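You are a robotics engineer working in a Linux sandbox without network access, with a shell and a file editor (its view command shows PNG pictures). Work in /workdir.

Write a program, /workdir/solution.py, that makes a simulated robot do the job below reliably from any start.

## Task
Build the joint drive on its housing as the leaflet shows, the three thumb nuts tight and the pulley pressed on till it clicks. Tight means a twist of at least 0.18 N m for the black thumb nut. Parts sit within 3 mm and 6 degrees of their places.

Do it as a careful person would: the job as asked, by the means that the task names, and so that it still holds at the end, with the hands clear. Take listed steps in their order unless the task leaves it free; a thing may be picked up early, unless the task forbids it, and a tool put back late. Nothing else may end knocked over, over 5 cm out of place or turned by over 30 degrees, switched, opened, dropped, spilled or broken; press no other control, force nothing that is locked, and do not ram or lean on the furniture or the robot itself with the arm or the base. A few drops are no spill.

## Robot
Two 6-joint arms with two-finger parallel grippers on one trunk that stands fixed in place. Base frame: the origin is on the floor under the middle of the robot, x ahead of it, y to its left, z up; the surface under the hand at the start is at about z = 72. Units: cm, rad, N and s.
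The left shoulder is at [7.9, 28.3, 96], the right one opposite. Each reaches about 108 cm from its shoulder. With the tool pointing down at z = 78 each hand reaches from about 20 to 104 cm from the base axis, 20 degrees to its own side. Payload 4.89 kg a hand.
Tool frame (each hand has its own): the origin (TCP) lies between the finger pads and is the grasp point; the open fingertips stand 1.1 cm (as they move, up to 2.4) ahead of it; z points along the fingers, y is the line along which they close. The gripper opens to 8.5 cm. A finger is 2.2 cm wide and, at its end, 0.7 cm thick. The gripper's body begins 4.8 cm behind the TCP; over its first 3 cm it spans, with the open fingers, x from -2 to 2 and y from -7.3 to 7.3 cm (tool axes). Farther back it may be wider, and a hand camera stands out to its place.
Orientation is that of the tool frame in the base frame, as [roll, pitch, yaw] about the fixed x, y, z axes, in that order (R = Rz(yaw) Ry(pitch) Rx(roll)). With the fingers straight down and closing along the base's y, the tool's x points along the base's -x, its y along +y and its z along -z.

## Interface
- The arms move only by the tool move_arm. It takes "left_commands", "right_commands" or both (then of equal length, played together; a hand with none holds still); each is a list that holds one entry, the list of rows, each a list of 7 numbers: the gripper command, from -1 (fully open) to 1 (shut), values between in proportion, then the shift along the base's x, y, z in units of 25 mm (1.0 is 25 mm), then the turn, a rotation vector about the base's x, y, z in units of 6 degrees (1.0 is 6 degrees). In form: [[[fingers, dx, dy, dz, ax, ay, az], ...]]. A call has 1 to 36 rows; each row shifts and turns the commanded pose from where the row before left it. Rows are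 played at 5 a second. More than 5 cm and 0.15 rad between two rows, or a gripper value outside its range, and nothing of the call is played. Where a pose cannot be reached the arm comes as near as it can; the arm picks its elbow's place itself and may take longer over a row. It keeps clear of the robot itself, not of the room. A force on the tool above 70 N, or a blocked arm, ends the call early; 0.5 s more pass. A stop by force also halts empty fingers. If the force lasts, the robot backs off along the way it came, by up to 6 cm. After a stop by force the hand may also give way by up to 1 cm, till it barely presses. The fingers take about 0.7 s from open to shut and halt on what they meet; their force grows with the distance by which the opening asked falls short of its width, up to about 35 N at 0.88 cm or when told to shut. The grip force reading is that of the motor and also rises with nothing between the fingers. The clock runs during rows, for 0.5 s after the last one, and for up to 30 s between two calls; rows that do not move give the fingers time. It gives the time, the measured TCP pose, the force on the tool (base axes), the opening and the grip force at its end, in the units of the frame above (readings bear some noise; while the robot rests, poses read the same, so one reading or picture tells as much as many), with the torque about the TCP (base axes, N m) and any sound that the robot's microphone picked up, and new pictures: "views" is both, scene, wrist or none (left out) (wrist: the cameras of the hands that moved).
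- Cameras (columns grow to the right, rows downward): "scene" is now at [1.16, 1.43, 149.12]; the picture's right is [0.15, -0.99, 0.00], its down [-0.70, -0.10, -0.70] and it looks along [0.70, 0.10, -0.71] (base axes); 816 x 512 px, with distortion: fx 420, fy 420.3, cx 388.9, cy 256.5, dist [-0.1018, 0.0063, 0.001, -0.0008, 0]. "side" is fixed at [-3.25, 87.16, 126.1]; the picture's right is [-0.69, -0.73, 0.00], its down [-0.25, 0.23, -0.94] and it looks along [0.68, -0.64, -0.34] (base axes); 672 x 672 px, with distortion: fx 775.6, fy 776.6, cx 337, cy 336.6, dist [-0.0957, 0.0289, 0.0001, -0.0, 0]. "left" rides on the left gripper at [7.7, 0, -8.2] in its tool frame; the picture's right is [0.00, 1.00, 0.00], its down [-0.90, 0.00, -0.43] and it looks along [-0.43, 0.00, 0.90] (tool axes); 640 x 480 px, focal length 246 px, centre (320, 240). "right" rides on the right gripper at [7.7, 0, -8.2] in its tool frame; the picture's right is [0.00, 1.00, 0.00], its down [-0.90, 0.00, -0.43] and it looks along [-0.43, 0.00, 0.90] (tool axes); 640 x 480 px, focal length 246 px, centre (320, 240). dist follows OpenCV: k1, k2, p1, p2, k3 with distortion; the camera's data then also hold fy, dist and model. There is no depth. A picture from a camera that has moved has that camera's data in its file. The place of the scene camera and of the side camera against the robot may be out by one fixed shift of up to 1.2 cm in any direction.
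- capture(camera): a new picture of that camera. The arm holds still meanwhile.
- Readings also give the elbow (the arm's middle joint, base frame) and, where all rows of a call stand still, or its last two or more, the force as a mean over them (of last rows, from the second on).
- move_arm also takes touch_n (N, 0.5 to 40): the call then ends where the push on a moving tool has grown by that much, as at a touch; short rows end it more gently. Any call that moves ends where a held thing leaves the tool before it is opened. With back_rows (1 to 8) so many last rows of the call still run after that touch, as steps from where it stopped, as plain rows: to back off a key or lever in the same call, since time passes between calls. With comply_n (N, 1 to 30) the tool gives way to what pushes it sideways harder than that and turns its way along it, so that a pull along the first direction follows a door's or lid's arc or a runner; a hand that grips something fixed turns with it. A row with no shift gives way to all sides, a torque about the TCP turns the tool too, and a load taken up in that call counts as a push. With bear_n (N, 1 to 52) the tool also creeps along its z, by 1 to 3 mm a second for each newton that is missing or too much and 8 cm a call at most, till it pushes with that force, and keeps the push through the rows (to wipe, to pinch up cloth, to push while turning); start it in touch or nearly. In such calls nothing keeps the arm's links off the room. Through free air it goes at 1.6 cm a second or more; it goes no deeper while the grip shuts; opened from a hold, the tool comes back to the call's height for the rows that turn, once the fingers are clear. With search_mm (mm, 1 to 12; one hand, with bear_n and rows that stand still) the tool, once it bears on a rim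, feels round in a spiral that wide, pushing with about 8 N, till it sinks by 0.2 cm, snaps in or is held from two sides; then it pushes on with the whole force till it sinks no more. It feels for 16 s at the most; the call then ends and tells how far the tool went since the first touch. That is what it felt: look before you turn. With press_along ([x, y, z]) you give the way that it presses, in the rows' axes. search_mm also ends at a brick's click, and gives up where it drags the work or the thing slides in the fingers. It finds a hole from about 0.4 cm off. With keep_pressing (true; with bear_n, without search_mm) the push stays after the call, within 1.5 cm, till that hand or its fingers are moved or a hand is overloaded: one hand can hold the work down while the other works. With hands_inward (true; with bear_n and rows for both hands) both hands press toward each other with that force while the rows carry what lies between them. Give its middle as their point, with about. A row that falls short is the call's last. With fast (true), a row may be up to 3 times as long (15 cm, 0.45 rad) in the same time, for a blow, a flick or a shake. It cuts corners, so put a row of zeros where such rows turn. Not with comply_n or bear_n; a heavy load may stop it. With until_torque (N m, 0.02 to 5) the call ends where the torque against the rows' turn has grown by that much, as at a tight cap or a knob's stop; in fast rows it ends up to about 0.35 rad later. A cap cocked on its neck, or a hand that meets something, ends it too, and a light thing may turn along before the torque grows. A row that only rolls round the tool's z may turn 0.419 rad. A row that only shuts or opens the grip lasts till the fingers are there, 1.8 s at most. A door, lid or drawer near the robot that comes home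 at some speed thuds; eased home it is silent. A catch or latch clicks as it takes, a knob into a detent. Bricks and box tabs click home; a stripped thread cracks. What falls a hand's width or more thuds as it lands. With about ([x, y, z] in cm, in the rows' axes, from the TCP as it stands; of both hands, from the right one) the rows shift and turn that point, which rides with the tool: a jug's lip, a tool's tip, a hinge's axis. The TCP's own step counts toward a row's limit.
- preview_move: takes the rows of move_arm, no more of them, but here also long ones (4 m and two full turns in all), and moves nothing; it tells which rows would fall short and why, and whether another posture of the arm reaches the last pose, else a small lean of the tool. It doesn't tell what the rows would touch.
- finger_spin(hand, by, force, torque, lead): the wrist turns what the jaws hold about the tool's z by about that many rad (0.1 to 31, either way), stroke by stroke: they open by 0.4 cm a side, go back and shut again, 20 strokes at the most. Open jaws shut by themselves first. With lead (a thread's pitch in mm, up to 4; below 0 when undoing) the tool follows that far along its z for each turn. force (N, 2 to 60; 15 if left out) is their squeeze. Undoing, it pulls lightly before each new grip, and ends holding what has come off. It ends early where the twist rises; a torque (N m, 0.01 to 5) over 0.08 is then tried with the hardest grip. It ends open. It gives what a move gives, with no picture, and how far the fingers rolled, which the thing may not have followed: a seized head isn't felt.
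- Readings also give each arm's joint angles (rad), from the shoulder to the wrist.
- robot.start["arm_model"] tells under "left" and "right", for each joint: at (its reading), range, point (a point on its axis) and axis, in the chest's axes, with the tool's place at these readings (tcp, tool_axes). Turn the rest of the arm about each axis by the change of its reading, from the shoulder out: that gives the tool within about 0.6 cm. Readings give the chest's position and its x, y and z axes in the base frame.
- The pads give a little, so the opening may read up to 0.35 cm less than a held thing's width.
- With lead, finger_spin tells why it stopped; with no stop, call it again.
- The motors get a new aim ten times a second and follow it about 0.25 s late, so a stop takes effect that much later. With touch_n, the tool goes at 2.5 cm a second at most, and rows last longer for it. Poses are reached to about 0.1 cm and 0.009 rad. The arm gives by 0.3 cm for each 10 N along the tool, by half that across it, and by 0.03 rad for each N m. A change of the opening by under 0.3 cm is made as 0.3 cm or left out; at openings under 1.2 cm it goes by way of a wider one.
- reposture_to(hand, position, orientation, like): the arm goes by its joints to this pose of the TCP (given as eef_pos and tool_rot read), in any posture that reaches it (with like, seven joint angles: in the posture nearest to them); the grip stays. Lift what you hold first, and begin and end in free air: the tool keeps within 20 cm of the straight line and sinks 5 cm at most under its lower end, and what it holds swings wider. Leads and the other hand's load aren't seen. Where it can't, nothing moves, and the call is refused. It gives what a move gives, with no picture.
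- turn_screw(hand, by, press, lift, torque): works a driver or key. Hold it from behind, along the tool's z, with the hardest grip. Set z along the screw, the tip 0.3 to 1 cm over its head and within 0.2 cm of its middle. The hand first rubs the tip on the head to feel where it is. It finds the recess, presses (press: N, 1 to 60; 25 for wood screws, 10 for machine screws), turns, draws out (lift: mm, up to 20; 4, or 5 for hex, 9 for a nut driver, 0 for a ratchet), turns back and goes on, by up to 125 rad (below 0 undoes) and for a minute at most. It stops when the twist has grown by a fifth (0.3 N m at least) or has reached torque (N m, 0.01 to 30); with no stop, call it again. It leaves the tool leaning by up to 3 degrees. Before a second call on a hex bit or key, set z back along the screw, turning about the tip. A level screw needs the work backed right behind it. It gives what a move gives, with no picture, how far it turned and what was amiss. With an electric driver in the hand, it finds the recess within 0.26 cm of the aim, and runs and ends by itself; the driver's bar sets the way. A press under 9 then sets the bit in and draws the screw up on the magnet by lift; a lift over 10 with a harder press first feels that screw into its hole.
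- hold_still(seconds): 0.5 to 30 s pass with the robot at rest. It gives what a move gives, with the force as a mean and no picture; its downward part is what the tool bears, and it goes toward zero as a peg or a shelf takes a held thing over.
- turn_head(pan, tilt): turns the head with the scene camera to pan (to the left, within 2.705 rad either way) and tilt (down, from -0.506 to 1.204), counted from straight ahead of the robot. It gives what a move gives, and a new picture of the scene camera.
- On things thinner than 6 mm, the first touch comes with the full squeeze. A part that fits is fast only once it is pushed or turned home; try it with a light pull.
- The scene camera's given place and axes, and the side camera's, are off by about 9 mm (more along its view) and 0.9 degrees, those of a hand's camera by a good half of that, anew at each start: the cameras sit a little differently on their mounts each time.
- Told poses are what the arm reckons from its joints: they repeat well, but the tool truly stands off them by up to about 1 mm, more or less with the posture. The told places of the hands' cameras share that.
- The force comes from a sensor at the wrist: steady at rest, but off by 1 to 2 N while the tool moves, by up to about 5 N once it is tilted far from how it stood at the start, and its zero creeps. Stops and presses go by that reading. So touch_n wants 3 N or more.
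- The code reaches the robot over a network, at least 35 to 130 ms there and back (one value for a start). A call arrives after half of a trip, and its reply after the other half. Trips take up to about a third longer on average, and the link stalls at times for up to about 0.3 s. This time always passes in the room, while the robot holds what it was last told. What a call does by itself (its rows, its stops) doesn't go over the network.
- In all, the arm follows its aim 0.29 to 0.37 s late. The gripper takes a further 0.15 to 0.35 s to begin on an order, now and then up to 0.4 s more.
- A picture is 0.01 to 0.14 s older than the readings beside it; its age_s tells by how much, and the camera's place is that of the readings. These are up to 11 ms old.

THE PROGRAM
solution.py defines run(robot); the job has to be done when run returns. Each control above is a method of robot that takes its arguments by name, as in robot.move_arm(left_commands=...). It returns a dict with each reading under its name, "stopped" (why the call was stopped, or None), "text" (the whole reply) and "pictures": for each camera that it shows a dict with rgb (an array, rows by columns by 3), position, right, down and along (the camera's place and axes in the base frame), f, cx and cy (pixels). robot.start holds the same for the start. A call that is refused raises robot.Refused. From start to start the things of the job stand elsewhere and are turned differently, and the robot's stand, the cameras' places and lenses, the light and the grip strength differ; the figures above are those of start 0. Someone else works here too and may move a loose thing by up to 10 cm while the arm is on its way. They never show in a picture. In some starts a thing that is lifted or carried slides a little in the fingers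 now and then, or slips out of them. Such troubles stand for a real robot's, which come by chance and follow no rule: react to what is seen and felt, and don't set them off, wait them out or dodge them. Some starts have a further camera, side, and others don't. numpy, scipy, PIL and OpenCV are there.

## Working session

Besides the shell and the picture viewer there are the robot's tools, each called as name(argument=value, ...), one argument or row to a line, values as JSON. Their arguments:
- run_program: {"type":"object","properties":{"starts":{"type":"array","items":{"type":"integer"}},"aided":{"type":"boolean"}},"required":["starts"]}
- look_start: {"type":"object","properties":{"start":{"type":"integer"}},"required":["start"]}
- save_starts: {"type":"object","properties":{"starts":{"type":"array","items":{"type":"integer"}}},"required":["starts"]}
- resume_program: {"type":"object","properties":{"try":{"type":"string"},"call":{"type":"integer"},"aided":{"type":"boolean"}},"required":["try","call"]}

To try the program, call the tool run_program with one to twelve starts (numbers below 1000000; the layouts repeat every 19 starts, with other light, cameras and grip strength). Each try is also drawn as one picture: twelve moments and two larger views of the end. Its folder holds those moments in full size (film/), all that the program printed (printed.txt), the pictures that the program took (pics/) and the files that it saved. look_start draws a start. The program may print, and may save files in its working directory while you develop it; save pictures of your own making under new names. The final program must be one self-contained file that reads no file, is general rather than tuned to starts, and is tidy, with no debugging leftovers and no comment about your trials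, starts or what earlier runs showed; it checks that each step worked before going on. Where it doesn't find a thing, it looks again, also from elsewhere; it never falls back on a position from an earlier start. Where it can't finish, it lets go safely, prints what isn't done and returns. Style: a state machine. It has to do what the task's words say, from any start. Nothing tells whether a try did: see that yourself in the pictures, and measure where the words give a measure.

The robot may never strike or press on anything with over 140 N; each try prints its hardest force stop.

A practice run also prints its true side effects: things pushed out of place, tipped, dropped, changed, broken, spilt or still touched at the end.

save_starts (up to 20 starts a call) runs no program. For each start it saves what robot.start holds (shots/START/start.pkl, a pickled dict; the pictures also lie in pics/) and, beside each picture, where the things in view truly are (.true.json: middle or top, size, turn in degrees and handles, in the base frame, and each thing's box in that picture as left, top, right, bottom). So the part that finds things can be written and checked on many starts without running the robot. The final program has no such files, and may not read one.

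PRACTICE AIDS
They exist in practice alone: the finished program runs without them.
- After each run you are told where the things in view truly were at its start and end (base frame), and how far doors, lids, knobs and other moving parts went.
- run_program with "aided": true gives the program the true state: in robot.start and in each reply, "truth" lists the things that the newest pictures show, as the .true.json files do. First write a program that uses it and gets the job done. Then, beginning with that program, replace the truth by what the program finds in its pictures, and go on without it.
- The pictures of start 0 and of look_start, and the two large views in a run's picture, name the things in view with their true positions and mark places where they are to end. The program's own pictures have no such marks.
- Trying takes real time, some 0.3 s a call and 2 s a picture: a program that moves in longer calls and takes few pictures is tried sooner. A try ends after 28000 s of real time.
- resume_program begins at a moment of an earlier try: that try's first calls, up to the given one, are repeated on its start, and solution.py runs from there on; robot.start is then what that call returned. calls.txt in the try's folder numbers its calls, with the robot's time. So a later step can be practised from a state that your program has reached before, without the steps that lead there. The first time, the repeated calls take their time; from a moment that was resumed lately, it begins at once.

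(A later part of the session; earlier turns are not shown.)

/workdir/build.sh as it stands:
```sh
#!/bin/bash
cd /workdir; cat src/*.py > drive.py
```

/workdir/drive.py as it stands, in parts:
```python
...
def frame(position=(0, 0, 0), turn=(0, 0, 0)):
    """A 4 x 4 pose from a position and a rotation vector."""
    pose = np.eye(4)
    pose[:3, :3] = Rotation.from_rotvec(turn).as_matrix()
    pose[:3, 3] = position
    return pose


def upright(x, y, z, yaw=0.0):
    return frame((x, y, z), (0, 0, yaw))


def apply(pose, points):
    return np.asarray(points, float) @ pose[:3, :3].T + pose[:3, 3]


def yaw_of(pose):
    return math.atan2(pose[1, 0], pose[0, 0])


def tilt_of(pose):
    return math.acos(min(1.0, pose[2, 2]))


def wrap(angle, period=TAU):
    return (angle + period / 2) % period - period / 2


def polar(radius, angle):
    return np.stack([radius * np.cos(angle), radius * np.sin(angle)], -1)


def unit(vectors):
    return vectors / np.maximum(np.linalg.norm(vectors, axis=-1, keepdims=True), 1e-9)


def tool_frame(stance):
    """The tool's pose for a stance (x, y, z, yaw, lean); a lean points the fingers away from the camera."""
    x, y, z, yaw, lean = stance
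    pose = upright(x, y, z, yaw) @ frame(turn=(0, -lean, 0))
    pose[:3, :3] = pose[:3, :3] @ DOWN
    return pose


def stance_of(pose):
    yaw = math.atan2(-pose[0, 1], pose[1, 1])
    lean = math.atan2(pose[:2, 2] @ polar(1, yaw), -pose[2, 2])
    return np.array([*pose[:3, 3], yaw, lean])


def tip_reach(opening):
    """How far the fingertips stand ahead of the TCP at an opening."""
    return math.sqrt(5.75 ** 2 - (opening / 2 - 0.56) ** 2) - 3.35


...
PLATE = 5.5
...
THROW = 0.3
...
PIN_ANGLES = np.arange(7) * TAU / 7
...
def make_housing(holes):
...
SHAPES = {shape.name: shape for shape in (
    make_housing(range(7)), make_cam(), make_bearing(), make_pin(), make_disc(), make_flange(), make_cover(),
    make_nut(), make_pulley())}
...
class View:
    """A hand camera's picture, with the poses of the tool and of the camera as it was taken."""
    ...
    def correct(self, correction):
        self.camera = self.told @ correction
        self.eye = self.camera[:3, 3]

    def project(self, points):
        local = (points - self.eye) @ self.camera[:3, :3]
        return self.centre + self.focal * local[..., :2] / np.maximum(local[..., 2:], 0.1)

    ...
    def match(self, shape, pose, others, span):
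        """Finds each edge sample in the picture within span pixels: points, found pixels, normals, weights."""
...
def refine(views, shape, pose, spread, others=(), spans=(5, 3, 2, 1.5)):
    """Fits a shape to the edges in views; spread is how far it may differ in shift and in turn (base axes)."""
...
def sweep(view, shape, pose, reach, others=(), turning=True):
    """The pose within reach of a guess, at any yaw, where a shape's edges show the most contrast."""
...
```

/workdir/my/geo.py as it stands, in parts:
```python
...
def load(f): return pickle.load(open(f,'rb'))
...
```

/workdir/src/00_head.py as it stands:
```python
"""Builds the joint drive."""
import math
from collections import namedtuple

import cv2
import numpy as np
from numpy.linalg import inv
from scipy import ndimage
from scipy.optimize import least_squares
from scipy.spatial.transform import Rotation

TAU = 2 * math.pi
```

View /workdir/my/a.png

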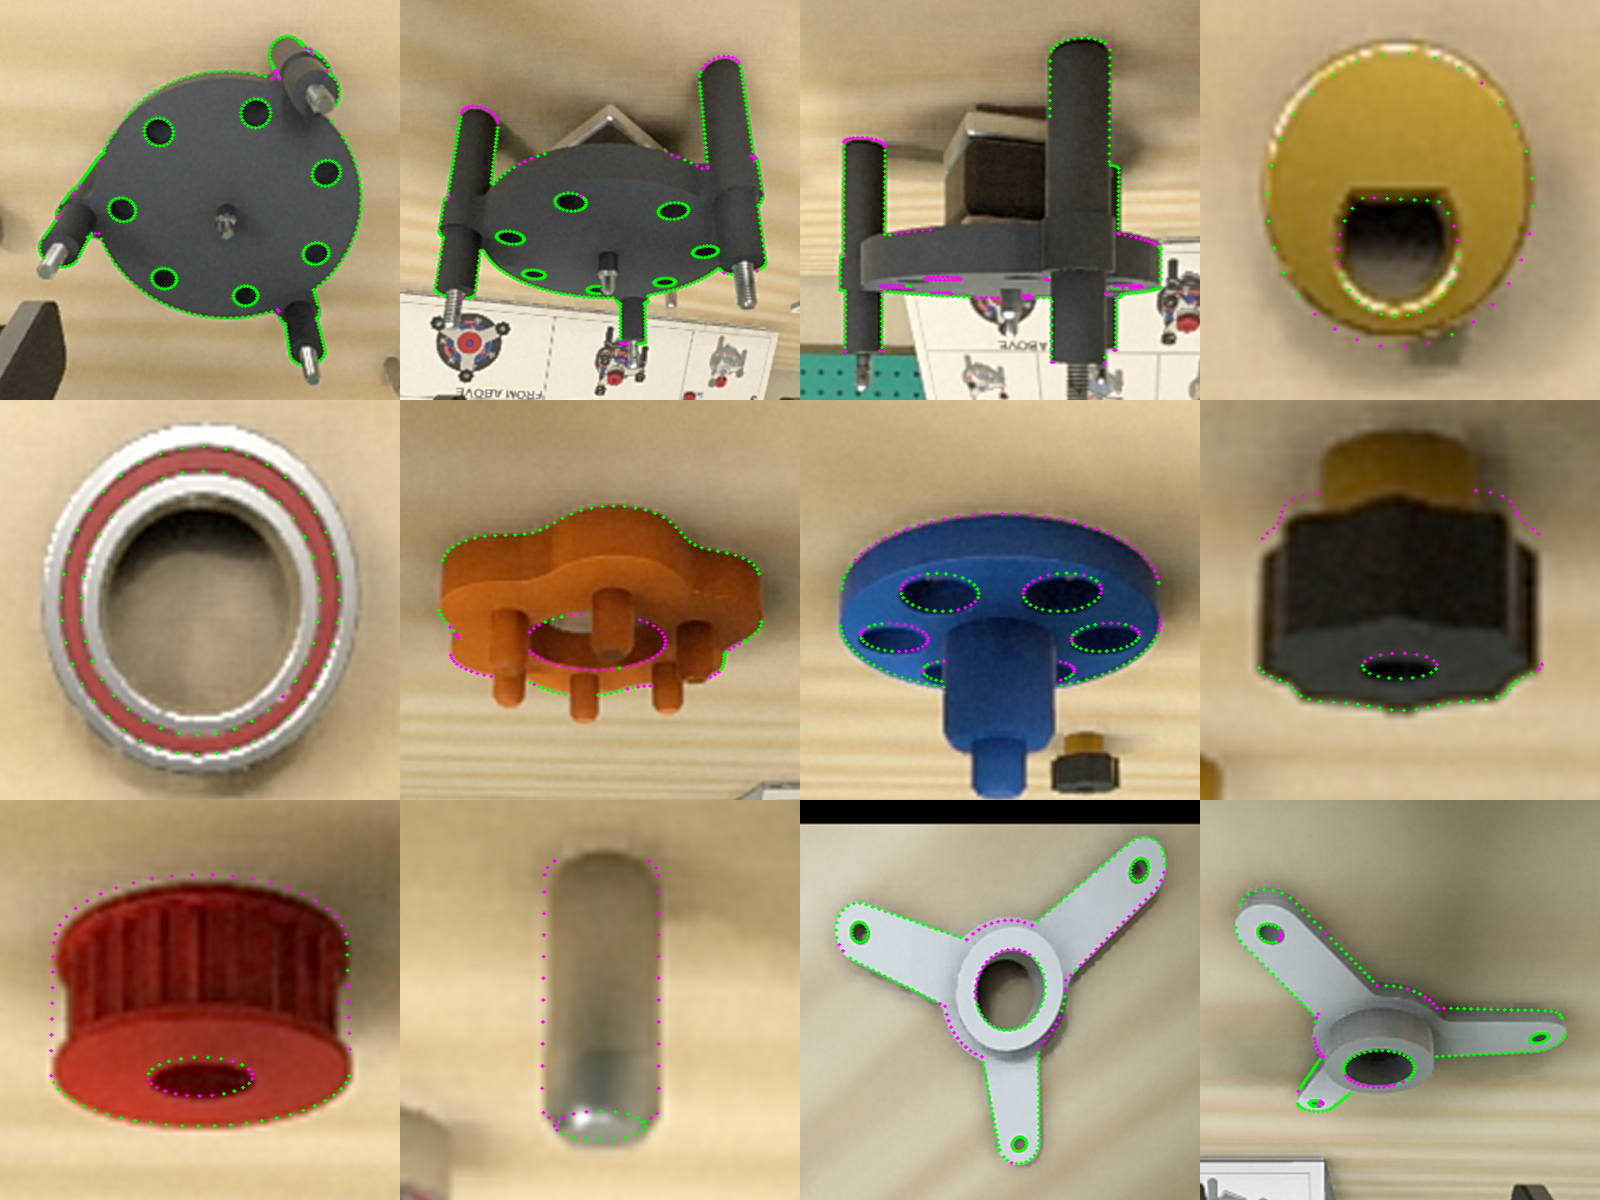

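```bash
cd /workdir; df -h . | tail -1; cd src; cat > 40_arm.py <<'EOF'
# ---------------------------------------------------------------- the arms

WIDE_OPEN = 8.5
ROW_SHIFT, ROW_TURN = 2.5, math.radians(6)


class Arm:
    """One arm with its gripper and camera. It keeps track of the commanded pose, since rows are relative."""

    def __init__(self, robot, name):
        self.robot, self.name, self.reading = robot, name, robot.start
        model = robot.start["arm_model"][name]
        joints, tcp = np.array(model["point"]), np.array(model["tcp"])
        self.base = joints[0] + robot.start["chest position"]
        self.side_step = (tcp - joints[0]) @ model["axis"][1]
        self.span = sum(np.linalg.norm(np.cross(joints[b] - joints[a], model["axis"][1])) for a, b in ((1, 3), (3, 4)))
        self.wrist_link = abs((tcp - joints[5]) @ model["axis"][5])
        self.tool_length = abs((tcp - joints[5]) @ model["axis"][6])
        self.aim = self.pose
        self.asked_opening = WIDE_OPEN
        self.correction = np.eye(4)
        self.table = float(TABLE_GUESS)

    def read(self, key):
        return np.array(self.reading[f"{self.name}_{key}"], float)

    @property
    def pose(self):
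        return frame(self.read("eef_pos"), Rotation.from_euler("xyz", self.read("tool_rot")).as_rotvec())

    @property
    def stance(self):
        return stance_of(self.aim)

    @property
    def opening(self):
        return float(self.read("opening"))

    def posture(self, stance):
        """The arm's heading, the reach it has to spare and the wrist's roll at a stance."""
        tool = tool_frame(stance)
        wrist = tool[:3, 3] - self.tool_length * tool[:3, 2] - self.base
        out = max(math.hypot(wrist[0], wrist[1]), abs(self.side_step))
        heading = math.atan2(wrist[1], wrist[0]) - math.asin(self.side_step / out)
        link = unit(np.cross(tool[:3, 2], [-math.sin(heading), math.cos(heading), 0]))
        elbow_span = math.sqrt(max(0.0, ((wrist - self.wrist_link * link) ** 2).sum() - self.side_step ** 2))
        return heading, self.span - elbow_span, math.atan2(link @ tool[:3, 1], -link @ tool[:3, 0])

    def reaches(self, stance, spare=0.7):
        heading, left_over, roll = self.posture(stance)
        return spare < left_over < 52 and abs(roll) < 2.9 and abs(wrap(stance[3] - heading)) < 2.9

    def unwound(self, stance):
        """The stance with its yaw counted the way round that the wrist can turn."""
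        heading = self.posture(stance)[0]
        return np.array([*stance[:3], heading + wrap(stance[3] - heading), stance[4]])

    def call(self, control, **arguments):
        self.reading = getattr(self.robot, control)(**arguments)
        return self.reading

    def move(self, *stances, opening=None, step=4.5, rest=0, **options):
        """Goes through stances in rows of at most step cm, then rests for some rows. Tells why it stopped, if so."""
        if opening is not None:
            self.asked_opening = min(opening, WIDE_OPEN)
        path, here = [], self.unwound(self.stance)
        for there in map(self.unwound, stances):
            leg = there - here
            count = max(1, math.ceil(max(np.linalg.norm(leg[:3]) / step, np.linalg.norm(leg[3:]) / 0.14)))
            path += [tool_frame(here + leg * k / count) for k in range(1, count + 1)]
            here = there
        path += [path[-1] if path else self.aim] * rest
        for first in range(0, len(path), 36):
            stopped = self.play(path[first:first + 36], options)
            if stopped:
                return stopped
        return None

    def play(self, poses, options):
        poses = [self.aim] + poses
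        fingers = 1 - 2 * self.asked_opening / WIDE_OPEN
        rows = [[fingers, *(b[:3, 3] - a[:3, 3]) / ROW_SHIFT,
                 *Rotation.from_matrix(b[:3, :3] @ a[:3, :3].T).as_rotvec() / ROW_TURN] for a, b in zip(poses, poses[1:])]
        reply = self.call("move_arm", **{f"{self.name}_commands": [np.array(rows).tolist()]}, **options)
        stopped = reply["stopped"] or ("out of reach" if "out of reach" in reply["text"] else None)
        self.aim = poses[-1]
        if stopped and "as far along as the tool got" in stopped:
            self.aim = self.nearest_on(poses)
        elif stopped or "bear_n" in options:
            self.aim = self.pose
        elif np.linalg.norm(self.read("contact_force")) < 2.5:
            gap = self.pose[:3, 3] - self.aim[:3, 3]
            twist = Rotation.from_matrix(self.pose[:3, :3] @ self.aim[:3, :3].T).as_rotvec()
            share = 1.0 if np.linalg.norm(gap) > 0.25 else 0.2
            position = self.aim[:3, 3] + share * gap
            self.aim = frame(turn=share * twist) @ self.aim
            self.aim[:3, 3] = position
        return stopped

    def nearest_on(self, poses):
        """The pose on a played path where the tool has come to rest."""
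        here, best = self.pose, None
        for a, b in zip(poses, poses[1:]):
            shift, twist = b[:3, 3] - a[:3, 3], Rotation.from_matrix(b[:3, :3] @ a[:3, :3].T).as_rotvec()
            gap = np.r_[here[:3, 3] - a[:3, 3], Rotation.from_matrix(here[:3, :3] @ a[:3, :3].T).as_rotvec()]
            leg = np.r_[shift, twist]
            share = np.clip(gap @ leg / max(leg @ leg, 1e-9), 0, 1)
            miss = np.linalg.norm(gap - share * leg)
            if best is None or miss < best[0]:
                pose = frame(turn=share * twist) @ a
                pose[:3, 3] = a[:3, 3] + share * shift
                best = miss, pose
        return best[1]

    def shifted(self, dx=0.0, dy=0.0, dz=0.0):
        return self.stance + [dx, dy, dz, 0, 0]

    def set_fingers(self, opening):
        """Opens or shuts the fingers and waits till they are there."""
        return self.move(opening=opening, rest=1)

    def look(self):
        picture = self.robot.capture(camera=self.name)["pictures"][self.name]
        return View(picture, self.opening, self.correction)


def calibrate(views, poses):
    """The camera's offset on its mount and the housing's pose, from views and the housing's fit in each."""
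    housing = SHAPES["housing"]
    matches = [view.match(housing, pose, (), 1.5) for view, pose in zip(views, poses)]

    def errors(values):
        pose, correction = upright(*values[6:]), frame(values[:3], values[3:6])
        result = [values[:3] / 1.5, values[3:6] / 0.03]
        for view, (points, found, normals, strength) in zip(views, matches):
            view.correct(correction)
            result.append(((view.project(apply(pose, points)) - found) * normals).sum(1) * strength)
        return np.concatenate(result)

    best = least_squares(errors, np.r_[np.zeros(6), poses[0][:3, 3], yaw_of(poses[0])], loss="soft_l1", f_scale=0.3).x
    return frame(best[:3], best[3:6]), upright(*best[6:]), float(np.median(np.abs(errors(best))))


EOF
sed -i 's/^TAU = 2 \* math.pi$/TAU = 2 * math.pi\nTABLE_GUESS = 72.0/' 00_head.py
cd ..; ./build.sh
cat > devrun.py <<'EOF'
"""Development harness: logs every call and keeps the views."""
import pickle, time, numpy as np
np.set_printoptions(precision=3,suppress=True,linewidth=220)
class Logged:
    def __init__(s,robot,verbose=True):
        s.r=robot; s.start=robot.start; s.Refused=robot.Refused; s.n=0; s.truth=robot.start.get('truth'); s.verbose=verbose; s.last=robot.start
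    def __getattr__(s,name):
        def f(**k):
            o=getattr(s.r,name)(**k); s.n+=1
            if o.get('truth'): s.truth=o['truth']
            if 't' in o:
                s.last=o
                h=k.get('hand') or ('left' if 'left_commands' in k else 'right' if 'right_commands' in k else getattr(s,'h','right')); s.h=h
                extra=[l for l in o['text'].split('\n') if not l.startswith(('left_','right_','chest','head','t:','left joints','right joints'))]
                opts={a:b for a,b in k.items() if not a.endswith('_commands') and a!='hand'}
                rows=k.get(h+'_commands'); 
                if s.verbose: print(f"  #{s.n} t{o['t']} {name[:6]} {h[0]} n{len(rows[0]) if rows else ''} {opts or ''}",o[h+'_eef_pos'],'yaw %.1f'%((np.degrees(o[h+'_tool_rot'][2])+360)%360-180),'F',o[h+'_contact_force'],'T',o[h+'_ft_torque'],'w',o[h+'_opening'],o[h+'_finger_force'],' | '.join(e.replace("the force on the tool changed by as much as was asked; the commanded pose now lies on the row's line, as far along as the tool got",'TOUCH') for e in extra),flush=True)
            elif name=='capture': s.taken=o.get('taken')
            return o
        return f
def keep(view,name,**extra):
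    import cv2
    ok,png=cv2.imencode('.png',view.rgb.astype(np.uint8))
    pickle.dump(dict(png=png,told=view.told,f=view.focal,c=view.centre,opening=view.opening,correction=np.linalg.inv(view.told)@view.camera,**extra),open(name+'.vw','wb'))
EOF
cat >> my/dv.py <<'EOF'
def loadview(f):
    d=load(f); T=d['told']
    v=View(dict(rgb=cv2.imdecode(d['png'],1),f=d['f'],cx=d['c'][0],cy=d['c'][1],position=T[:3,3],right=T[:3,0],down=T[:3,1],along=T[:3,2]),d['opening'],d['correction']); v.meta=d
    return v
EOF
cat > exp1.py <<'EOF'
import sys; sys.path.insert(0,'/workdir')
from drive import *
from devrun import *
def desc(P): return '%.3f %.3f %.3f yaw %.1f tilt %.1f'%(*P[:3,3],math.degrees(yaw_of(P)),math.degrees(tilt_of(P)))
GR=dict(cam=(1.92,.2),bearing=(3.2,.2),pin=(1.0,1.4),disc=(5.4,1.15),flange=(2.4,1.5),cover=(3.8,.7),nut=(2.4,.9),pulley=(3.6,.15))
NAMES={'drive housing':'housing','brass cam':'cam','ball bearing':'bearing','orange lobed disc':'disc','steel pin':'pin','blue output flange':'flange','white cover':'cover','black thumb nut':'nut','red pulley':'pulley'}
class X:
    def __init__(s,robot):
        s.R=Logged(robot); s.arms={h:Arm(s.R,h) for h in('left','right')}; s.k=0; s.built=[]; s.holes=list(range(7))
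    def save(s,tag):
        pickle.dump(dict(H=s.H,built=[(a.name,b) for a,b in s.built],holes=s.holes,arms={h:(a.correction,a.table,a.aim,a.asked_opening) for h,a in s.arms.items()},held=getattr(s,'held',None)),open(f'state_{tag}.pkl','wb')); print('STATE',tag,'after call',s.R.n)
    def restore(s,f):
        d=pickle.load(open(f,'rb')); s.H=d['H']; s.built=[(SHAPES[a],b) for a,b in d['built']]; s.holes=d['holes']; s.held=d['held']
        for h,a in s.arms.items(): a.correction,a.table,a.aim,a.asked_opening=d['arms'][h]
    def look(s,a,tag,**k):
        v=a.look(); s.k+=1; keep(v,f'{s.k:03d}_{tag}',truth=s.R.truth,table=a.table,H=getattr(s,'H',None),built=[(x.name,y) for x,y in s.built],**k); return v
    def travel(s,a,st,opening=None):
        z=max(a.table+15,st[2]); here=a.stance
        a.move(np.r_[here[:2],max(z,here[2]),here[3:]],np.r_[st[:2],z,st[3:]],opening=opening,rest=1); a.move(st,rest=1)
    def calib(s,a,c):
        hs=SHAPES['housing']; views=[];poses=[]; hd=a.posture([*c,86,0,0])[0]
        for yaw,lean,back in [(0,0,1),(1.3,0,1),(-1.3,0,1),(0,.7,2)]:
            yaw+=hd
            st=np.r_[np.array(c)-polar(back,yaw),86,yaw,lean]
            a.move(st,rest=1); v=s.look(a,'calib')
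            P=sweep(v,hs,poses[-1] if poses else upright(*c,72),2,turning=not poses); f=refine([v],hs,P,(2,2,1,.02,.02,.3)); print(desc(f.pose),f.score,f.count)
            views.append(v);poses.append(f.pose)
        a.correction,s.H,e=calibrate(views,poses); a.table=s.H[2,3]; print('calib',a.correction[:3,3],desc(s.H),e)
    def pick(s,a,name,c,yaw,rel=None,off=0):
        sh=SHAPES[name]; w,tip=GR[name]
        s.travel(a,np.r_[c,a.table+sh.height+4.2,yaw,0],opening=w+1.8)
        v=s.look(a,'hover_'+name,c=c)
        f=refine([v],sh,sweep(v,sh,upright(*c,a.table),1.5),(1,1,0,0,0,.3 if sh.symmetry else 0)); print('found',name,desc(f.pose),f.score,f.count)
        if rel is not None: yaw+=wrap(yaw_of(f.pose)+rel-yaw,sh.symmetry)
        st=np.r_[f.pose[:2,3]+polar(off,yaw),a.table+tip+tip_reach(w),yaw,0]
        a.move(np.r_[st[:2],a.table+sh.height+3.2,st[3:]],rest=1); a.move(st,step=.5,touch_n=5)
        v=s.look(a,'around_'+name,P=f.pose)
        g=refine([v],sh,f.pose,(1,1,0,0,0,.3 if sh.symmetry else 0)); print('around',name,desc(g.pose),g.score,g.count)
        a.set_fingers(0)
        rel=inv(v.tool)@f.pose; rel[1,3]=0; s.held=rel; print('in hand expected',rel[:3,3])
        a.move(a.shifted(dz=3),step=1.5,rest=1)
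        v=s.look(a,'held_'+name,held=rel)
        g=refine([v],sh,v.tool@rel,(1,1,0,0,0,.3 if sh.symmetry else 0)); r=inv(v.tool)@g.pose; print('held',name,r[:3,3],math.degrees(yaw_of(inv(rel)@r)),g.score,g.count)
        if name!='pin': s.held=r
    def stance_for(s,target,yaw=None):
        held=s.held.copy()
        if yaw is not None:
            st=np.r_[0,0,0,yaw,0]; st[:3]=target[:3,3]-apply(tool_frame(st),held[:3,3]); return st
        st=np.r_[0,0,0,yaw_of(target)-yaw_of(tool_frame([0,0,0,0,0])@held),0]; st[:3]=target[:3,3]-apply(tool_frame(st),held[:3,3]); return st
    def hover(s,a,name,seat,above,yaw=None):
        sh=SHAPES[name]
        st=s.stance_for(s.H@seat,yaw); st[2]+=above; s.travel(a,st)
        v=s.look(a,'align_'+name,held=s.held)
        oth=[(x,s.H@y) for x,y in s.built]+[(sh,v.tool@s.held)]
        f=refine([v],make_housing(s.holes),s.H,(1,1,.02,0,0,.2),oth); print('housing',desc(f.pose),f.score,f.count); s.H=f.pose; s.H[2,3]=a.table
        g=refine([v],sh,v.tool@s.held,(1,1,0,0,0,.3 if sh.symmetry else 0)); r=inv(v.tool)@g.pose; print('held',name,r[:3,3],math.degrees(yaw_of(inv(s.held)@r)),g.score,g.count)
        st=s.stance_for(s.H@seat,yaw); a.move(st+[0,0,above-.3,0,0],rest=1); print('seat stance',st)
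        return st
    def leave(s,a,name,seat,gap=.8):
        a.set_fingers(GR[name][0]+gap); a.move(a.shifted(dz=5),step=1.5,rest=1)
        v=s.look(a,'check_'+name,seat=seat)
        g=refine([v],SHAPES[name],s.H@seat,(.5,.5,0,0,0,.3 if SHAPES[name].symmetry else 0),[(x,s.H@y) for x,y in s.built]); print('placed',name,desc(inv(s.H)@g.pose),g.score,g.count)
        s.built.append((SHAPES[name],seat))
        print([ (NAMES[t['name']],t['centre'],t['yaw'],t['tilt'],t['foot_top_z']) for t in s.R.truth or [] if NAMES[t['name']] in (name,'housing') and t['centre'][2]>76])
EOF
cat > solution.py <<'EOF'
import sys; sys.path.insert(0,'/workdir')
from exp1 import *
def run(robot):
    x=X(robot); a=x.arms['right']; l=x.arms['left']
    l.move([50,45,100,0,0])
    x.calib(a,[80.8,-1.4]); print(x.R.taken); x.save('calib')
    seat=upright(THROW,0,PLATE)
    x.pick(a,'cam',[72.1,-16.9],math.radians(120)); x.save('cam_held')
    st=x.hover(a,'cam',seat,2.5); a.move(st-[0,0,.3,0,0],step=.2,touch_n=8); x.leave(a,'cam',seat); x.save('cam')
    x.pick(a,'bearing',[67.2,3.2],math.radians(-90))
    st=x.hover(a,'bearing',seat,2.5,0.3); a.move(st-[0,0,.3,0,0],step=.2,touch_n=8); x.leave(a,'bearing',seat); x.save('bearing')
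    for k,c in [(1,[79.3,-15.2]),(3,[66,-1.6])]:
        seat=upright(*polar(4,PIN_ANGLES[k]),PLATE-1.0)
        x.pick(a,'pin',c,0.5)
        st=x.hover(a,'pin',seat,2.5,wrap(yaw_of(x.H)+PIN_ANGLES[k],math.pi)); a.move(st-[0,0,.3,0,0],step=.2,touch_n=8); x.holes.remove(k); x.leave(a,'pin',seat); x.save(f'pin{k}')
    # the gripper from the side
    a.move([65,-8,95,0,0]); l.move([60,20,96,-math.pi/2,1.2]); 
    a.move([65,-5,92,math.pi/2,0],opening=1.8,rest=2); l.move([65,12,96,-math.pi/2,1.5],rest=2); x.look(l,'grip_back',other=a.pose)
    a.move([65,-5,92,0,0],rest=2); x.look(l,'grip_side',other=a.pose)
EOF
```

```text
/dev/vda        252G  1.7G   80G   3% /
```

run_program(
  starts=[16],
  aided=true,
)

```text
start 16: the program crashed; ended at 22 s after 12 calls; force stops 0; side effects: none; picture: runs/006_start16/film.png
truly, at the start (base frame, cm): drive housing middle [80.8, -1.4, 76.6], turned 63.0 degrees; brass cam middle [72.1, -16.9, 72.5], turned -180.0 degrees; ball bearing middle [67.2, 3.2, 72.5], turned 162.0 degrees; orange lobed disc middle [81.5, -25.8, 73.1], turned -157.0 degrees; steel pin middle [79.3, -15.2, 73.2], turned -152.0 degrees; steel pin middle [66.0, -1.6, 73.2], turned 59.0 degrees; steel pin middle [70.7, -4.9, 73.2], turned 77.0 degrees; steel pin middle [72.5, 9.7, 73.2], turned -135.0 degrees; steel pin middle [59.8, 6.7, 73.2], turned 52.0 degrees; steel pin middle [78.4, 18.5, 73.2], turned 4.0 degrees; blue output flange middle [74.1, -38.2, 74.1], turned -59.0 degrees; white cover middle [91.1, 23.2, 72.9], turned -94.0 degrees; black thumb nut middle [84.4, -34.7, 73.0], turned -169.0 degrees; black thumb nut middle [84.4, -14.6, 73.0], turned -19.0 degrees; black thumb nut middle [62.0, -13.3,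 73.0], turned -42.0 degrees; red pulley middle [65.1, -28.9, 72.8], turned -149.0 degrees
truly, at the end (base frame, cm): drive housing middle [80.8, -1.4, 76.6], turned 63.0 degrees; brass cam middle [75.3, -10.7, 72.5], turned 179.0 degrees; ball bearing middle [67.2, 3.2, 72.5], turned 162.0 degrees; orange lobed disc middle [81.5, -25.8, 73.1], turned -157.0 degrees; steel pin middle [79.3, -15.2, 73.2], turned -152.0 degrees; steel pin middle [66.0, -1.6, 73.2], turned 59.0 degrees; steel pin middle [70.7, -4.9, 73.2], turned 77.0 degrees; steel pin middle [72.5, 9.7, 73.2], turned -135.0 degrees; steel pin middle [59.8, 6.7, 73.2], turned 52.0 degrees; steel pin middle [78.4, 18.5, 73.2], turned 4.0 degrees; blue output flange middle [74.1, -38.2, 74.1], turned -59.0 degrees; white cover middle [91.1, 23.2, 72.9], turned -94.0 degrees; black thumb nut middle [84.4, -34.7, 73.0], turned -169.0 degrees; black thumb nut middle [84.4, -14.6, 73.0], turned -19.0 degrees; black thumb nut middle [62.0, -13.3, 73.0], turned -42.0 degrees; red pulley middle [65.1, -28.9, 72.8], turned -149.0 degrees
  #1 t1.9 move_a l n6  [49.95, 44.99, 100.04] yaw 0.0 F [0.4, -0.1, 0.2] T [0.02, 0.05, 0.0] w 8.51 0.0 
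  #2 t4.4 move_a r n9  [79.87, -1.69, 86.05] yaw 19.6 F [0.2, -0.6, 0.0] T [0.08, 0.01, -0.01] w 8.51 0.1 
81.576 -1.383 72.645 yaw 62.8 tilt 0.4 0.9217304587364197 440
  #4 t8.0 move_a r n11  [80.91, -2.42, 86.03] yaw 93.8 F [-0.1, -0.1, -0.2] T [0.01, -0.04, 0.03] w 8.51 0.0 
81.223 -1.618 72.592 yaw 62.9 tilt 0.2 0.9047588109970093 441
  #6 t12.8 move_a r n20  [80.32, -0.56, 86.03] yaw -55.1 F [0.1, -0.4, 0.0] T [0.06, -0.01, 0.0] w 8.51 0.0 
81.884 -1.670 72.636 yaw 62.9 tilt 0.3 0.8631430864334106 443
  #8 t16.1 move_a r n12  [79.02, -2.02, 86.03] yaw 19.5 F [0.5, 0.6, -0.1] T [-0.06, 0.02, -0.04] w 8.51 0.1 
81.191 -1.479 72.600 yaw 63.0 tilt 0.4 0.8957806825637817 446
calib [-0.299 -0.331  0.428] 81.546 -1.735 72.106 yaw 63.2 tilt 0.0 0.28839852987862186

STATE calib after call 9
  #10 t20.2 move_a r n16  [72.18, -16.91, 87.14] yaw 119.9 F [0.2, -0.3, -0.3] T [0.05, 0.01, 0.0] w 3.76 0.1 
  #11 t21.7 move_a r n4  [72.13, -16.9, 77.35] yaw 119.8 F [-0.2, -0.3, 0.3] T [0.05, -0.07, 0.0] w 3.76 0.1 
Traceback (most recent call last):
  File "solution.py", line 8, in run
    x.pick(a,'cam',[72.1,-16.9],math.radians(120)); x.save('cam_held')
    ~~~~~~^^^^^^^^^^^^^^^^^^^^^^^^^^^^^^^^^^^^^^^^
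  File "/workdir/exp1.py", line 32, in pick
    v=s.look(a,'hover_'+name,c=c)
  File "/workdir/exp1.py", line 16, in look
    v=a.look(); s.k+=1; keep(v,f'{s.k:03d}_{tag}',truth=s.R.truth,table=a.table,H=getattr(s,'H',None),built=[(x.name,y) for x,y in s.built],**k); return v
                        ~~~~^^^^^^^^^^^^^^^^^^^^^^^^^^^^^^^^^^^^^^^^^^^^^^^^^^^^^^^^^^^^^^^^^^^^^^^^^^^^^^^^^^^^^^^^^^^^^^^^^^^^^^^^^^^^^^^^^^^^
  File "/workdir/devrun.py", line 24, in keep
    pickle.dump(dict(png=png,told=view.told,f=view.focal,c=view.centre,opening=view.opening,correction=np.linalg.inv(view.told)@view.camera,**extra),open(name+'.vw','wb'))
                ~~~~^^^^^^^^^^^^^^^^^^^^^^^^^^^^^^^^^^^^^^^^^^^^^^^^^^^^^^^^^^^^^^^^^^^^^^^^^^^^^^^^^^^^^^^^^^^^^^^^^^^^^^^^^^^^^^^^^^^^^^^^^^^^^^^^
TypeError: dict() got multiple values for keyword argument 'c'
```

```bash
cd /workdir && ls && cat build.sh && cat src/00_head.py src/10_geometry.py src/20_shapes.py
```

```text
__pycache__
build.sh
devlib.py
devrun.py
drive.py
exp1.py
my
pics
runs
shots
solution.py
src
start0
#!/bin/bash
cd /workdir; cat src/*.py > drive.py
"""Builds the joint drive."""
import math
from collections import namedtuple

import cv2
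import numpy as np
from numpy.linalg import inv
from scipy import ndimage
from scipy.optimize import least_squares
from scipy.spatial.transform import Rotation

TAU = 2 * math.pi
TABLE_GUESS = 72.0


# ---------------------------------------------------------------- geometry

DOWN = np.diag([-1.0, 1.0, -1.0])


def frame(position=(0, 0, 0), turn=(0, 0, 0)):
    """A 4 x 4 pose from a position and a rotation vector."""
    pose = np.eye(4)
    pose[:3, :3] = Rotation.from_rotvec(turn).as_matrix()
    pose[:3, 3] = position
    return pose


def upright(x, y, z, yaw=0.0):
    return frame((x, y, z), (0, 0, yaw))


def apply(pose, points):
    return np.asarray(points, float) @ pose[:3, :3].T + pose[:3, 3]


def yaw_of(pose):
    return math.atan2(pose[1, 0], pose[0, 0])


def tilt_of(pose):
    return math.acos(min(1.0, pose[2, 2]))


def wrap(angle, period=TAU):
    return (angle + period / 2) % period - period / 2


def polar(radius, angle):
    return np.stack([radius * np.cos(angle), radius * np.sin(angle)], -1)


def unit(vectors):
    return vectors / np.maximum(np.linalg.norm(vectors, axis=-1, keepdims=True), 1e-9)


def tool_frame(stance):
    """The tool's pose for a stance (x, y, z, yaw, lean); a lean points the fingers away from the camera."""
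    x, y, z, yaw, lean = stance
    pose = upright(x, y, z, yaw) @ frame(turn=(0, -lean, 0))
    pose[:3, :3] = pose[:3, :3] @ DOWN
    return pose


def stance_of(pose):
    yaw = math.atan2(-pose[0, 1], pose[1, 1])
    lean = math.atan2(pose[:2, 2] @ polar(1, yaw), -pose[2, 2])
    return np.array([*pose[:3, 3], yaw, lean])


def tip_reach(opening):
    """How far the fingertips stand ahead of the TCP at an opening."""
    return math.sqrt(5.75 ** 2 - (opening / 2 - 0.56) ** 2) - 3.35


def hits_columns(columns, eye, points, near, far, grow=0.0):
    """Whether the lines eye + t (point - eye), near < t < far, meet upright columns (x, y, r, low, high)."""
    if len(columns) == 0:
        return np.zeros(len(points), bool)
    way = (points - eye)[:, None, :]
    rise = np.where(np.abs(way[..., 2]) < 1e-6, 1e-6, way[..., 2])
    t_low, t_high = (columns[:, 3] - grow - eye[2]) / rise, (columns[:, 4] + grow - eye[2]) / rise
    first, last = np.maximum(np.minimum(t_low, t_high), near), np.minimum(np.maximum(t_low, t_high), far)
    offset = columns[:, :2] - eye[:2]
    nearest = (offset * way[..., :2]).sum(-1) / np.maximum((way[..., :2] ** 2).sum(-1), 1e-9)
    miss = np.clip(nearest, first, np.maximum(first, last))[..., None] * way[..., :2] - offset
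    return ((first < last) & ((miss ** 2).sum(-1) < (columns[:, 2] + grow) ** 2)).any(1)


def hits_boxes(boxes, eye, points):
    """Whether the lines from the eye to the points pass through boxes (least corner, greatest corner)."""
    way = (points - eye)[:, None, :]
    way = np.where(np.abs(way) < 1e-6, 1e-6, way)
    one, other = (boxes[:, 0] - eye) / way, (boxes[:, 1] - eye) / way
    first, last = np.minimum(one, other).max(-1), np.maximum(one, other).min(-1)
    return (np.maximum(first, 0) < np.minimum(last, 1)).any(1)


def finger_boxes(opening):
    """Boxes round the two fingers and the gripper's body, in the tool frame."""
    half, tip = opening / 2, tip_reach(opening)
    side = [((-1.15, half, tip - 3.9), (1.15, half + 0.8, tip + 0.05)),
            ((-1.0, half + 0.5, tip - 3.9), (1.0, half + 1.5, tip - 1.6)),
            ((-2.0, half - 0.3, tip - 6.0), (2.0, half + 3.2, tip - 3.7)),
            ((-2.0, 0.0, -8.0), (2.0, 5.9 + 0.35 * half, -3.6))]
    mirrored = [((a[0], -b[1], a[2]), (b[0], -a[1], b[2])) for a, b in side]
    return np.array(side + mirrored)


# ---------------------------------------------------------------- the parts

PLATE = 5.5
PIN_RING = 4.0
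POST_RING = 5.7
SHOULDER = 7.8
STUD_TOP = 9.2
THROW = 0.3
PEG_RING = 2.3
PIN_ANGLES = np.arange(7) * TAU / 7
POST_ANGLES = np.radians([90.0, 210.0, 330.0])
PEG_ANGLES = np.radians(30.0) + np.arange(6) * TAU / 6

# Each tint is greater on a part than beside it.
TINTS = {
    "dark": lambda r, g, b: -0.30 * np.log(r + g + b + 60),
    "light": lambda r, g, b: 0.50 * np.log(r + g + b + 60),
    "orange": lambda r, g, b: (1.5 * r - 0.5 * g - b) / (r + g + b + 100),
    "blue": lambda r, g, b: (b - r) / (r + g + b + 100),
    "red": lambda r, g, b: 1.5 * (r - g) / (r + g + b + 100),
    "brass": lambda r, g, b: (r + g - 2 * b) / (r + g + b + 100),
    "grey": lambda r, g, b: 2.5 * (b - r) / (r + g + b + 30),
    "white": lambda r, g, b: (3.0 * b - 2.0 * r) / (r + g + b + 250),
}


class Wall:
    """An upright wall round a closed outline. Without height it is a mark or a hole's rim on a top face."""

    def __init__(self, outline, low, high, tint, hollow=False, axis=None):
        ahead = unit(np.roll(outline, -1, 0) - np.roll(outline, 1, 0))
        self.outline, self.low, self.high, self.tint, self.axis = outline, low, high, tint, axis
        self.outward = ahead[:, ::-1] * ([-1, 1] if hollow else [1, -1])

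    def samples(self, eye):
        """Points of the wall's silhouette, with the way along it and the way out of the part."""
        facing = ((eye[:2] - self.outline) * self.outward).sum(1) > 0
        points = np.c_[self.outline, np.where(facing == (eye[2] > self.low), self.low, self.high)]
        outward = np.c_[self.outward, np.zeros(len(points))]
        along = np.cross(outward, [0, 0, 1])
        if self.axis is not None and self.high - self.low > 0.7:
            centre, radius = self.axis
            offset = eye[:2] - centre
            distance = np.linalg.norm(offset)
            if distance > 3 * radius:
                heights = np.arange(self.low + 0.15, self.high - 0.1, 0.2)
                angles = math.atan2(offset[1], offset[0]) + np.array([-1, 1]) * math.acos(radius / distance)
                flank = np.repeat(polar(1, angles), len(heights), 0)
                points = np.r_[points, np.c_[centre + radius * flank, np.tile(heights, 2)]]
                outward = np.r_[outward, np.c_[flank, np.zeros(len(flank))]]
                along = np.r_[along, np.tile([0, 0, 1], (len(flank), 1))]
        return points, along, outward


def turns(count):
    return np.arange(count) * TAU / count


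def round_wall(centre, radius, low, high, tint, hollow=False):
    outline = np.asarray(centre) + polar(radius, turns(int(12 + 22 * radius)))
    return Wall(outline, low, high, tint, hollow, None if hollow else (np.asarray(centre), radius))


def rim(centre, radius, height, tint):
    return round_wall(centre, radius, height, height, tint, hollow=True)


class Shape:
    """A kind of thing: the walls that pictures show of it, and columns (x, y, r, low, high) that fill it."""

    def __init__(self, name, walls, columns, symmetry):
        self.name, self.walls, self.columns, self.symmetry = name, walls, np.array(columns, float), symmetry
        self.radius = (np.hypot(*self.columns[:, :2].T) + self.columns[:, 2]).max()
        self.height = self.columns[:, 4].max()

    def edges(self, eye):
        """The edges seen from a point in the shape's frame: points, along, outward and tint of each sample."""
        parts = [wall.samples(eye) for wall in self.walls]
        points, along, outward = (np.concatenate(field) for field in zip(*parts))
        counts = [len(part[0]) for part in parts]
        tints = np.repeat([list(TINTS).index(wall.tint) for wall in self.walls], counts)
        flat = np.repeat([wall.low == wall.high for wall in self.walls], counts)
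        lifted = points + np.where(flat[:, None], [0, 0, 0.03], 0.1 * outward)
        hidden = hits_columns(self.columns, eye, lifted, 0, 1) | (~flat & hits_columns(self.columns, eye, lifted, 1, 9))
        return points[~hidden], along[~hidden], outward[~hidden], tints[~hidden]


def make_housing(holes):
    posts = polar(POST_RING, POST_ANGLES)
    stack = [(0.75, 0.0, 4.3), (0.85, 4.3, PLATE), (0.67, PLATE, SHOULDER)]
    walls = [round_wall((0, 0), 5.1, 4.3, PLATE, "dark")]
    walls += [round_wall(post, *piece, "dark") for post in posts for piece in stack]
    walls += [rim(polar(PIN_RING, PIN_ANGLES[k]), 0.51, PLATE, "light") for k in holes]
    columns = [(0, 0, 5.1, 4.3, PLATE), (0, 0, 2.8, 0.6, 4.3), (0, 0, 0.35, PLATE, PLATE + 1.7)]
    columns += [(*post, *piece) for post in posts for piece in stack + [(0.3, SHOULDER, STUD_TOP)]]
    return Shape("housing", walls, columns, TAU)


def make_cam():
    keyhole = polar(0.44, turns(28))
    keyhole[:, 0] = np.minimum(keyhole[:, 0], 0.35) - THROW
    walls = [round_wall((0, 0), 0.96, 0.03, 0.97, "brass"), Wall(keyhole, 1.0, 1.0, "brass", hollow=True)]
    return Shape("cam", walls, [(0, 0, 0.96, 0, 1.0)], TAU)


def make_bearing():
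    walls = [round_wall((0, 0), 1.4, 1.0, 1.0, "red"), rim((0, 0), 1.2, 1.0, "red")]
    return Shape("bearing", walls, [(0, 0, 1.6, 0, 1.0)], 0)


def make_disc():
    angles = turns(120)
    outline = polar(3.48 - 0.29 * np.cos(6 * angles) - 0.035 * np.cos(12 * angles), angles)
    columns = [(0, 0, 3.1, 0, 1.0)] + [(*lobe, 1.1, 0, 1.0) for lobe in polar(2.6, PEG_ANGLES)]
    columns += [(*peg, 0.4, 1.0, 2.2) for peg in polar(PEG_RING, PEG_ANGLES)]
    return Shape("disc", [Wall(outline, 0, 1.0, "orange"), rim((0, 0), 1.62, 1.0, "orange")], columns, TAU / 6)


def make_flange():
    walls = [round_wall((0, 0), 3.4, 0, 0.7, "blue")]
    walls += [rim(hole, 0.73, 0.7, "blue") for hole in polar(PEG_RING, PEG_ANGLES)]
    return Shape("flange", walls, [(0, 0, 3.4, 0, 0.7), (0, 0, 1.2, 0.7, 3.0), (0, 0, 0.6, 3.0, 4.2)], TAU / 6)


def make_cover():
    flank = np.linspace((2.0, -1.1), (POST_RING, -0.85), 16, endpoint=False)
    end = (POST_RING, 0) + polar(0.85, np.linspace(-TAU / 4, TAU / 4, 13))
    arm = np.r_[flank, end, flank[::-1] * (1, -1), polar(2.28, np.radians(np.linspace(36, 84, 9)))]
    outline = np.concatenate([arm @ upright(0, 0, 0, angle)[:2, :2].T for angle in POST_ANGLES])
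    walls = [Wall(outline, 0, 0.55, "white"), rim((0, 0), 1.23, 1.75, "white")]
    walls += [rim(hole, 0.3, 0.55, "white") for hole in polar(POST_RING, POST_ANGLES)]
    columns = [(0, 0, 2.25, 0, 0.55), (0, 0, 1.9, 0.55, 1.75)]
    columns += [(*polar(out, angle), 0.85, 0, 0.55) for angle in POST_ANGLES for out in np.linspace(2.7, POST_RING, 5)]
    return Shape("cover", walls, columns, TAU / 3)


def make_nut():
    angles = turns(64)
    walls = [Wall(polar(1.23 + 0.06 * np.cos(8 * angles), angles), 0.8, 2.0, "dark"), rim((0, 0), 0.34, 2.0, "light")]
    return Shape("nut", walls, [(0, 0, 1.17, 0.8, 2.0), (0, 0, 0.7, 0, 0.8)], TAU / 8)


def make_pin():
    walls = [round_wall((0, 0), 0.5, 0.12, 2.25, "grey"), round_wall((0, 0), 0.39, 2.4, 2.4, "grey")]
    return Shape("pin", walls, [(0, 0, 0.5, 0, 2.25), (0, 0, 0.39, 2.25, 2.4)], 0)


def make_pulley():
    walls = [round_wall((0, 0), 1.79, 0, 1.6, "red"), rim((0, 0), 0.63, 1.6, "red")]
    return Shape("pulley", walls, [(0, 0, 1.79, 0, 1.6)], 0)


SHAPES = {shape.name: shape for shape in (
    make_housing(range(7)), make_cam(), make_bearing(), make_pin(), make_disc(), make_flange(), make_cover(),
    make_nut(), make_pulley())}
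```

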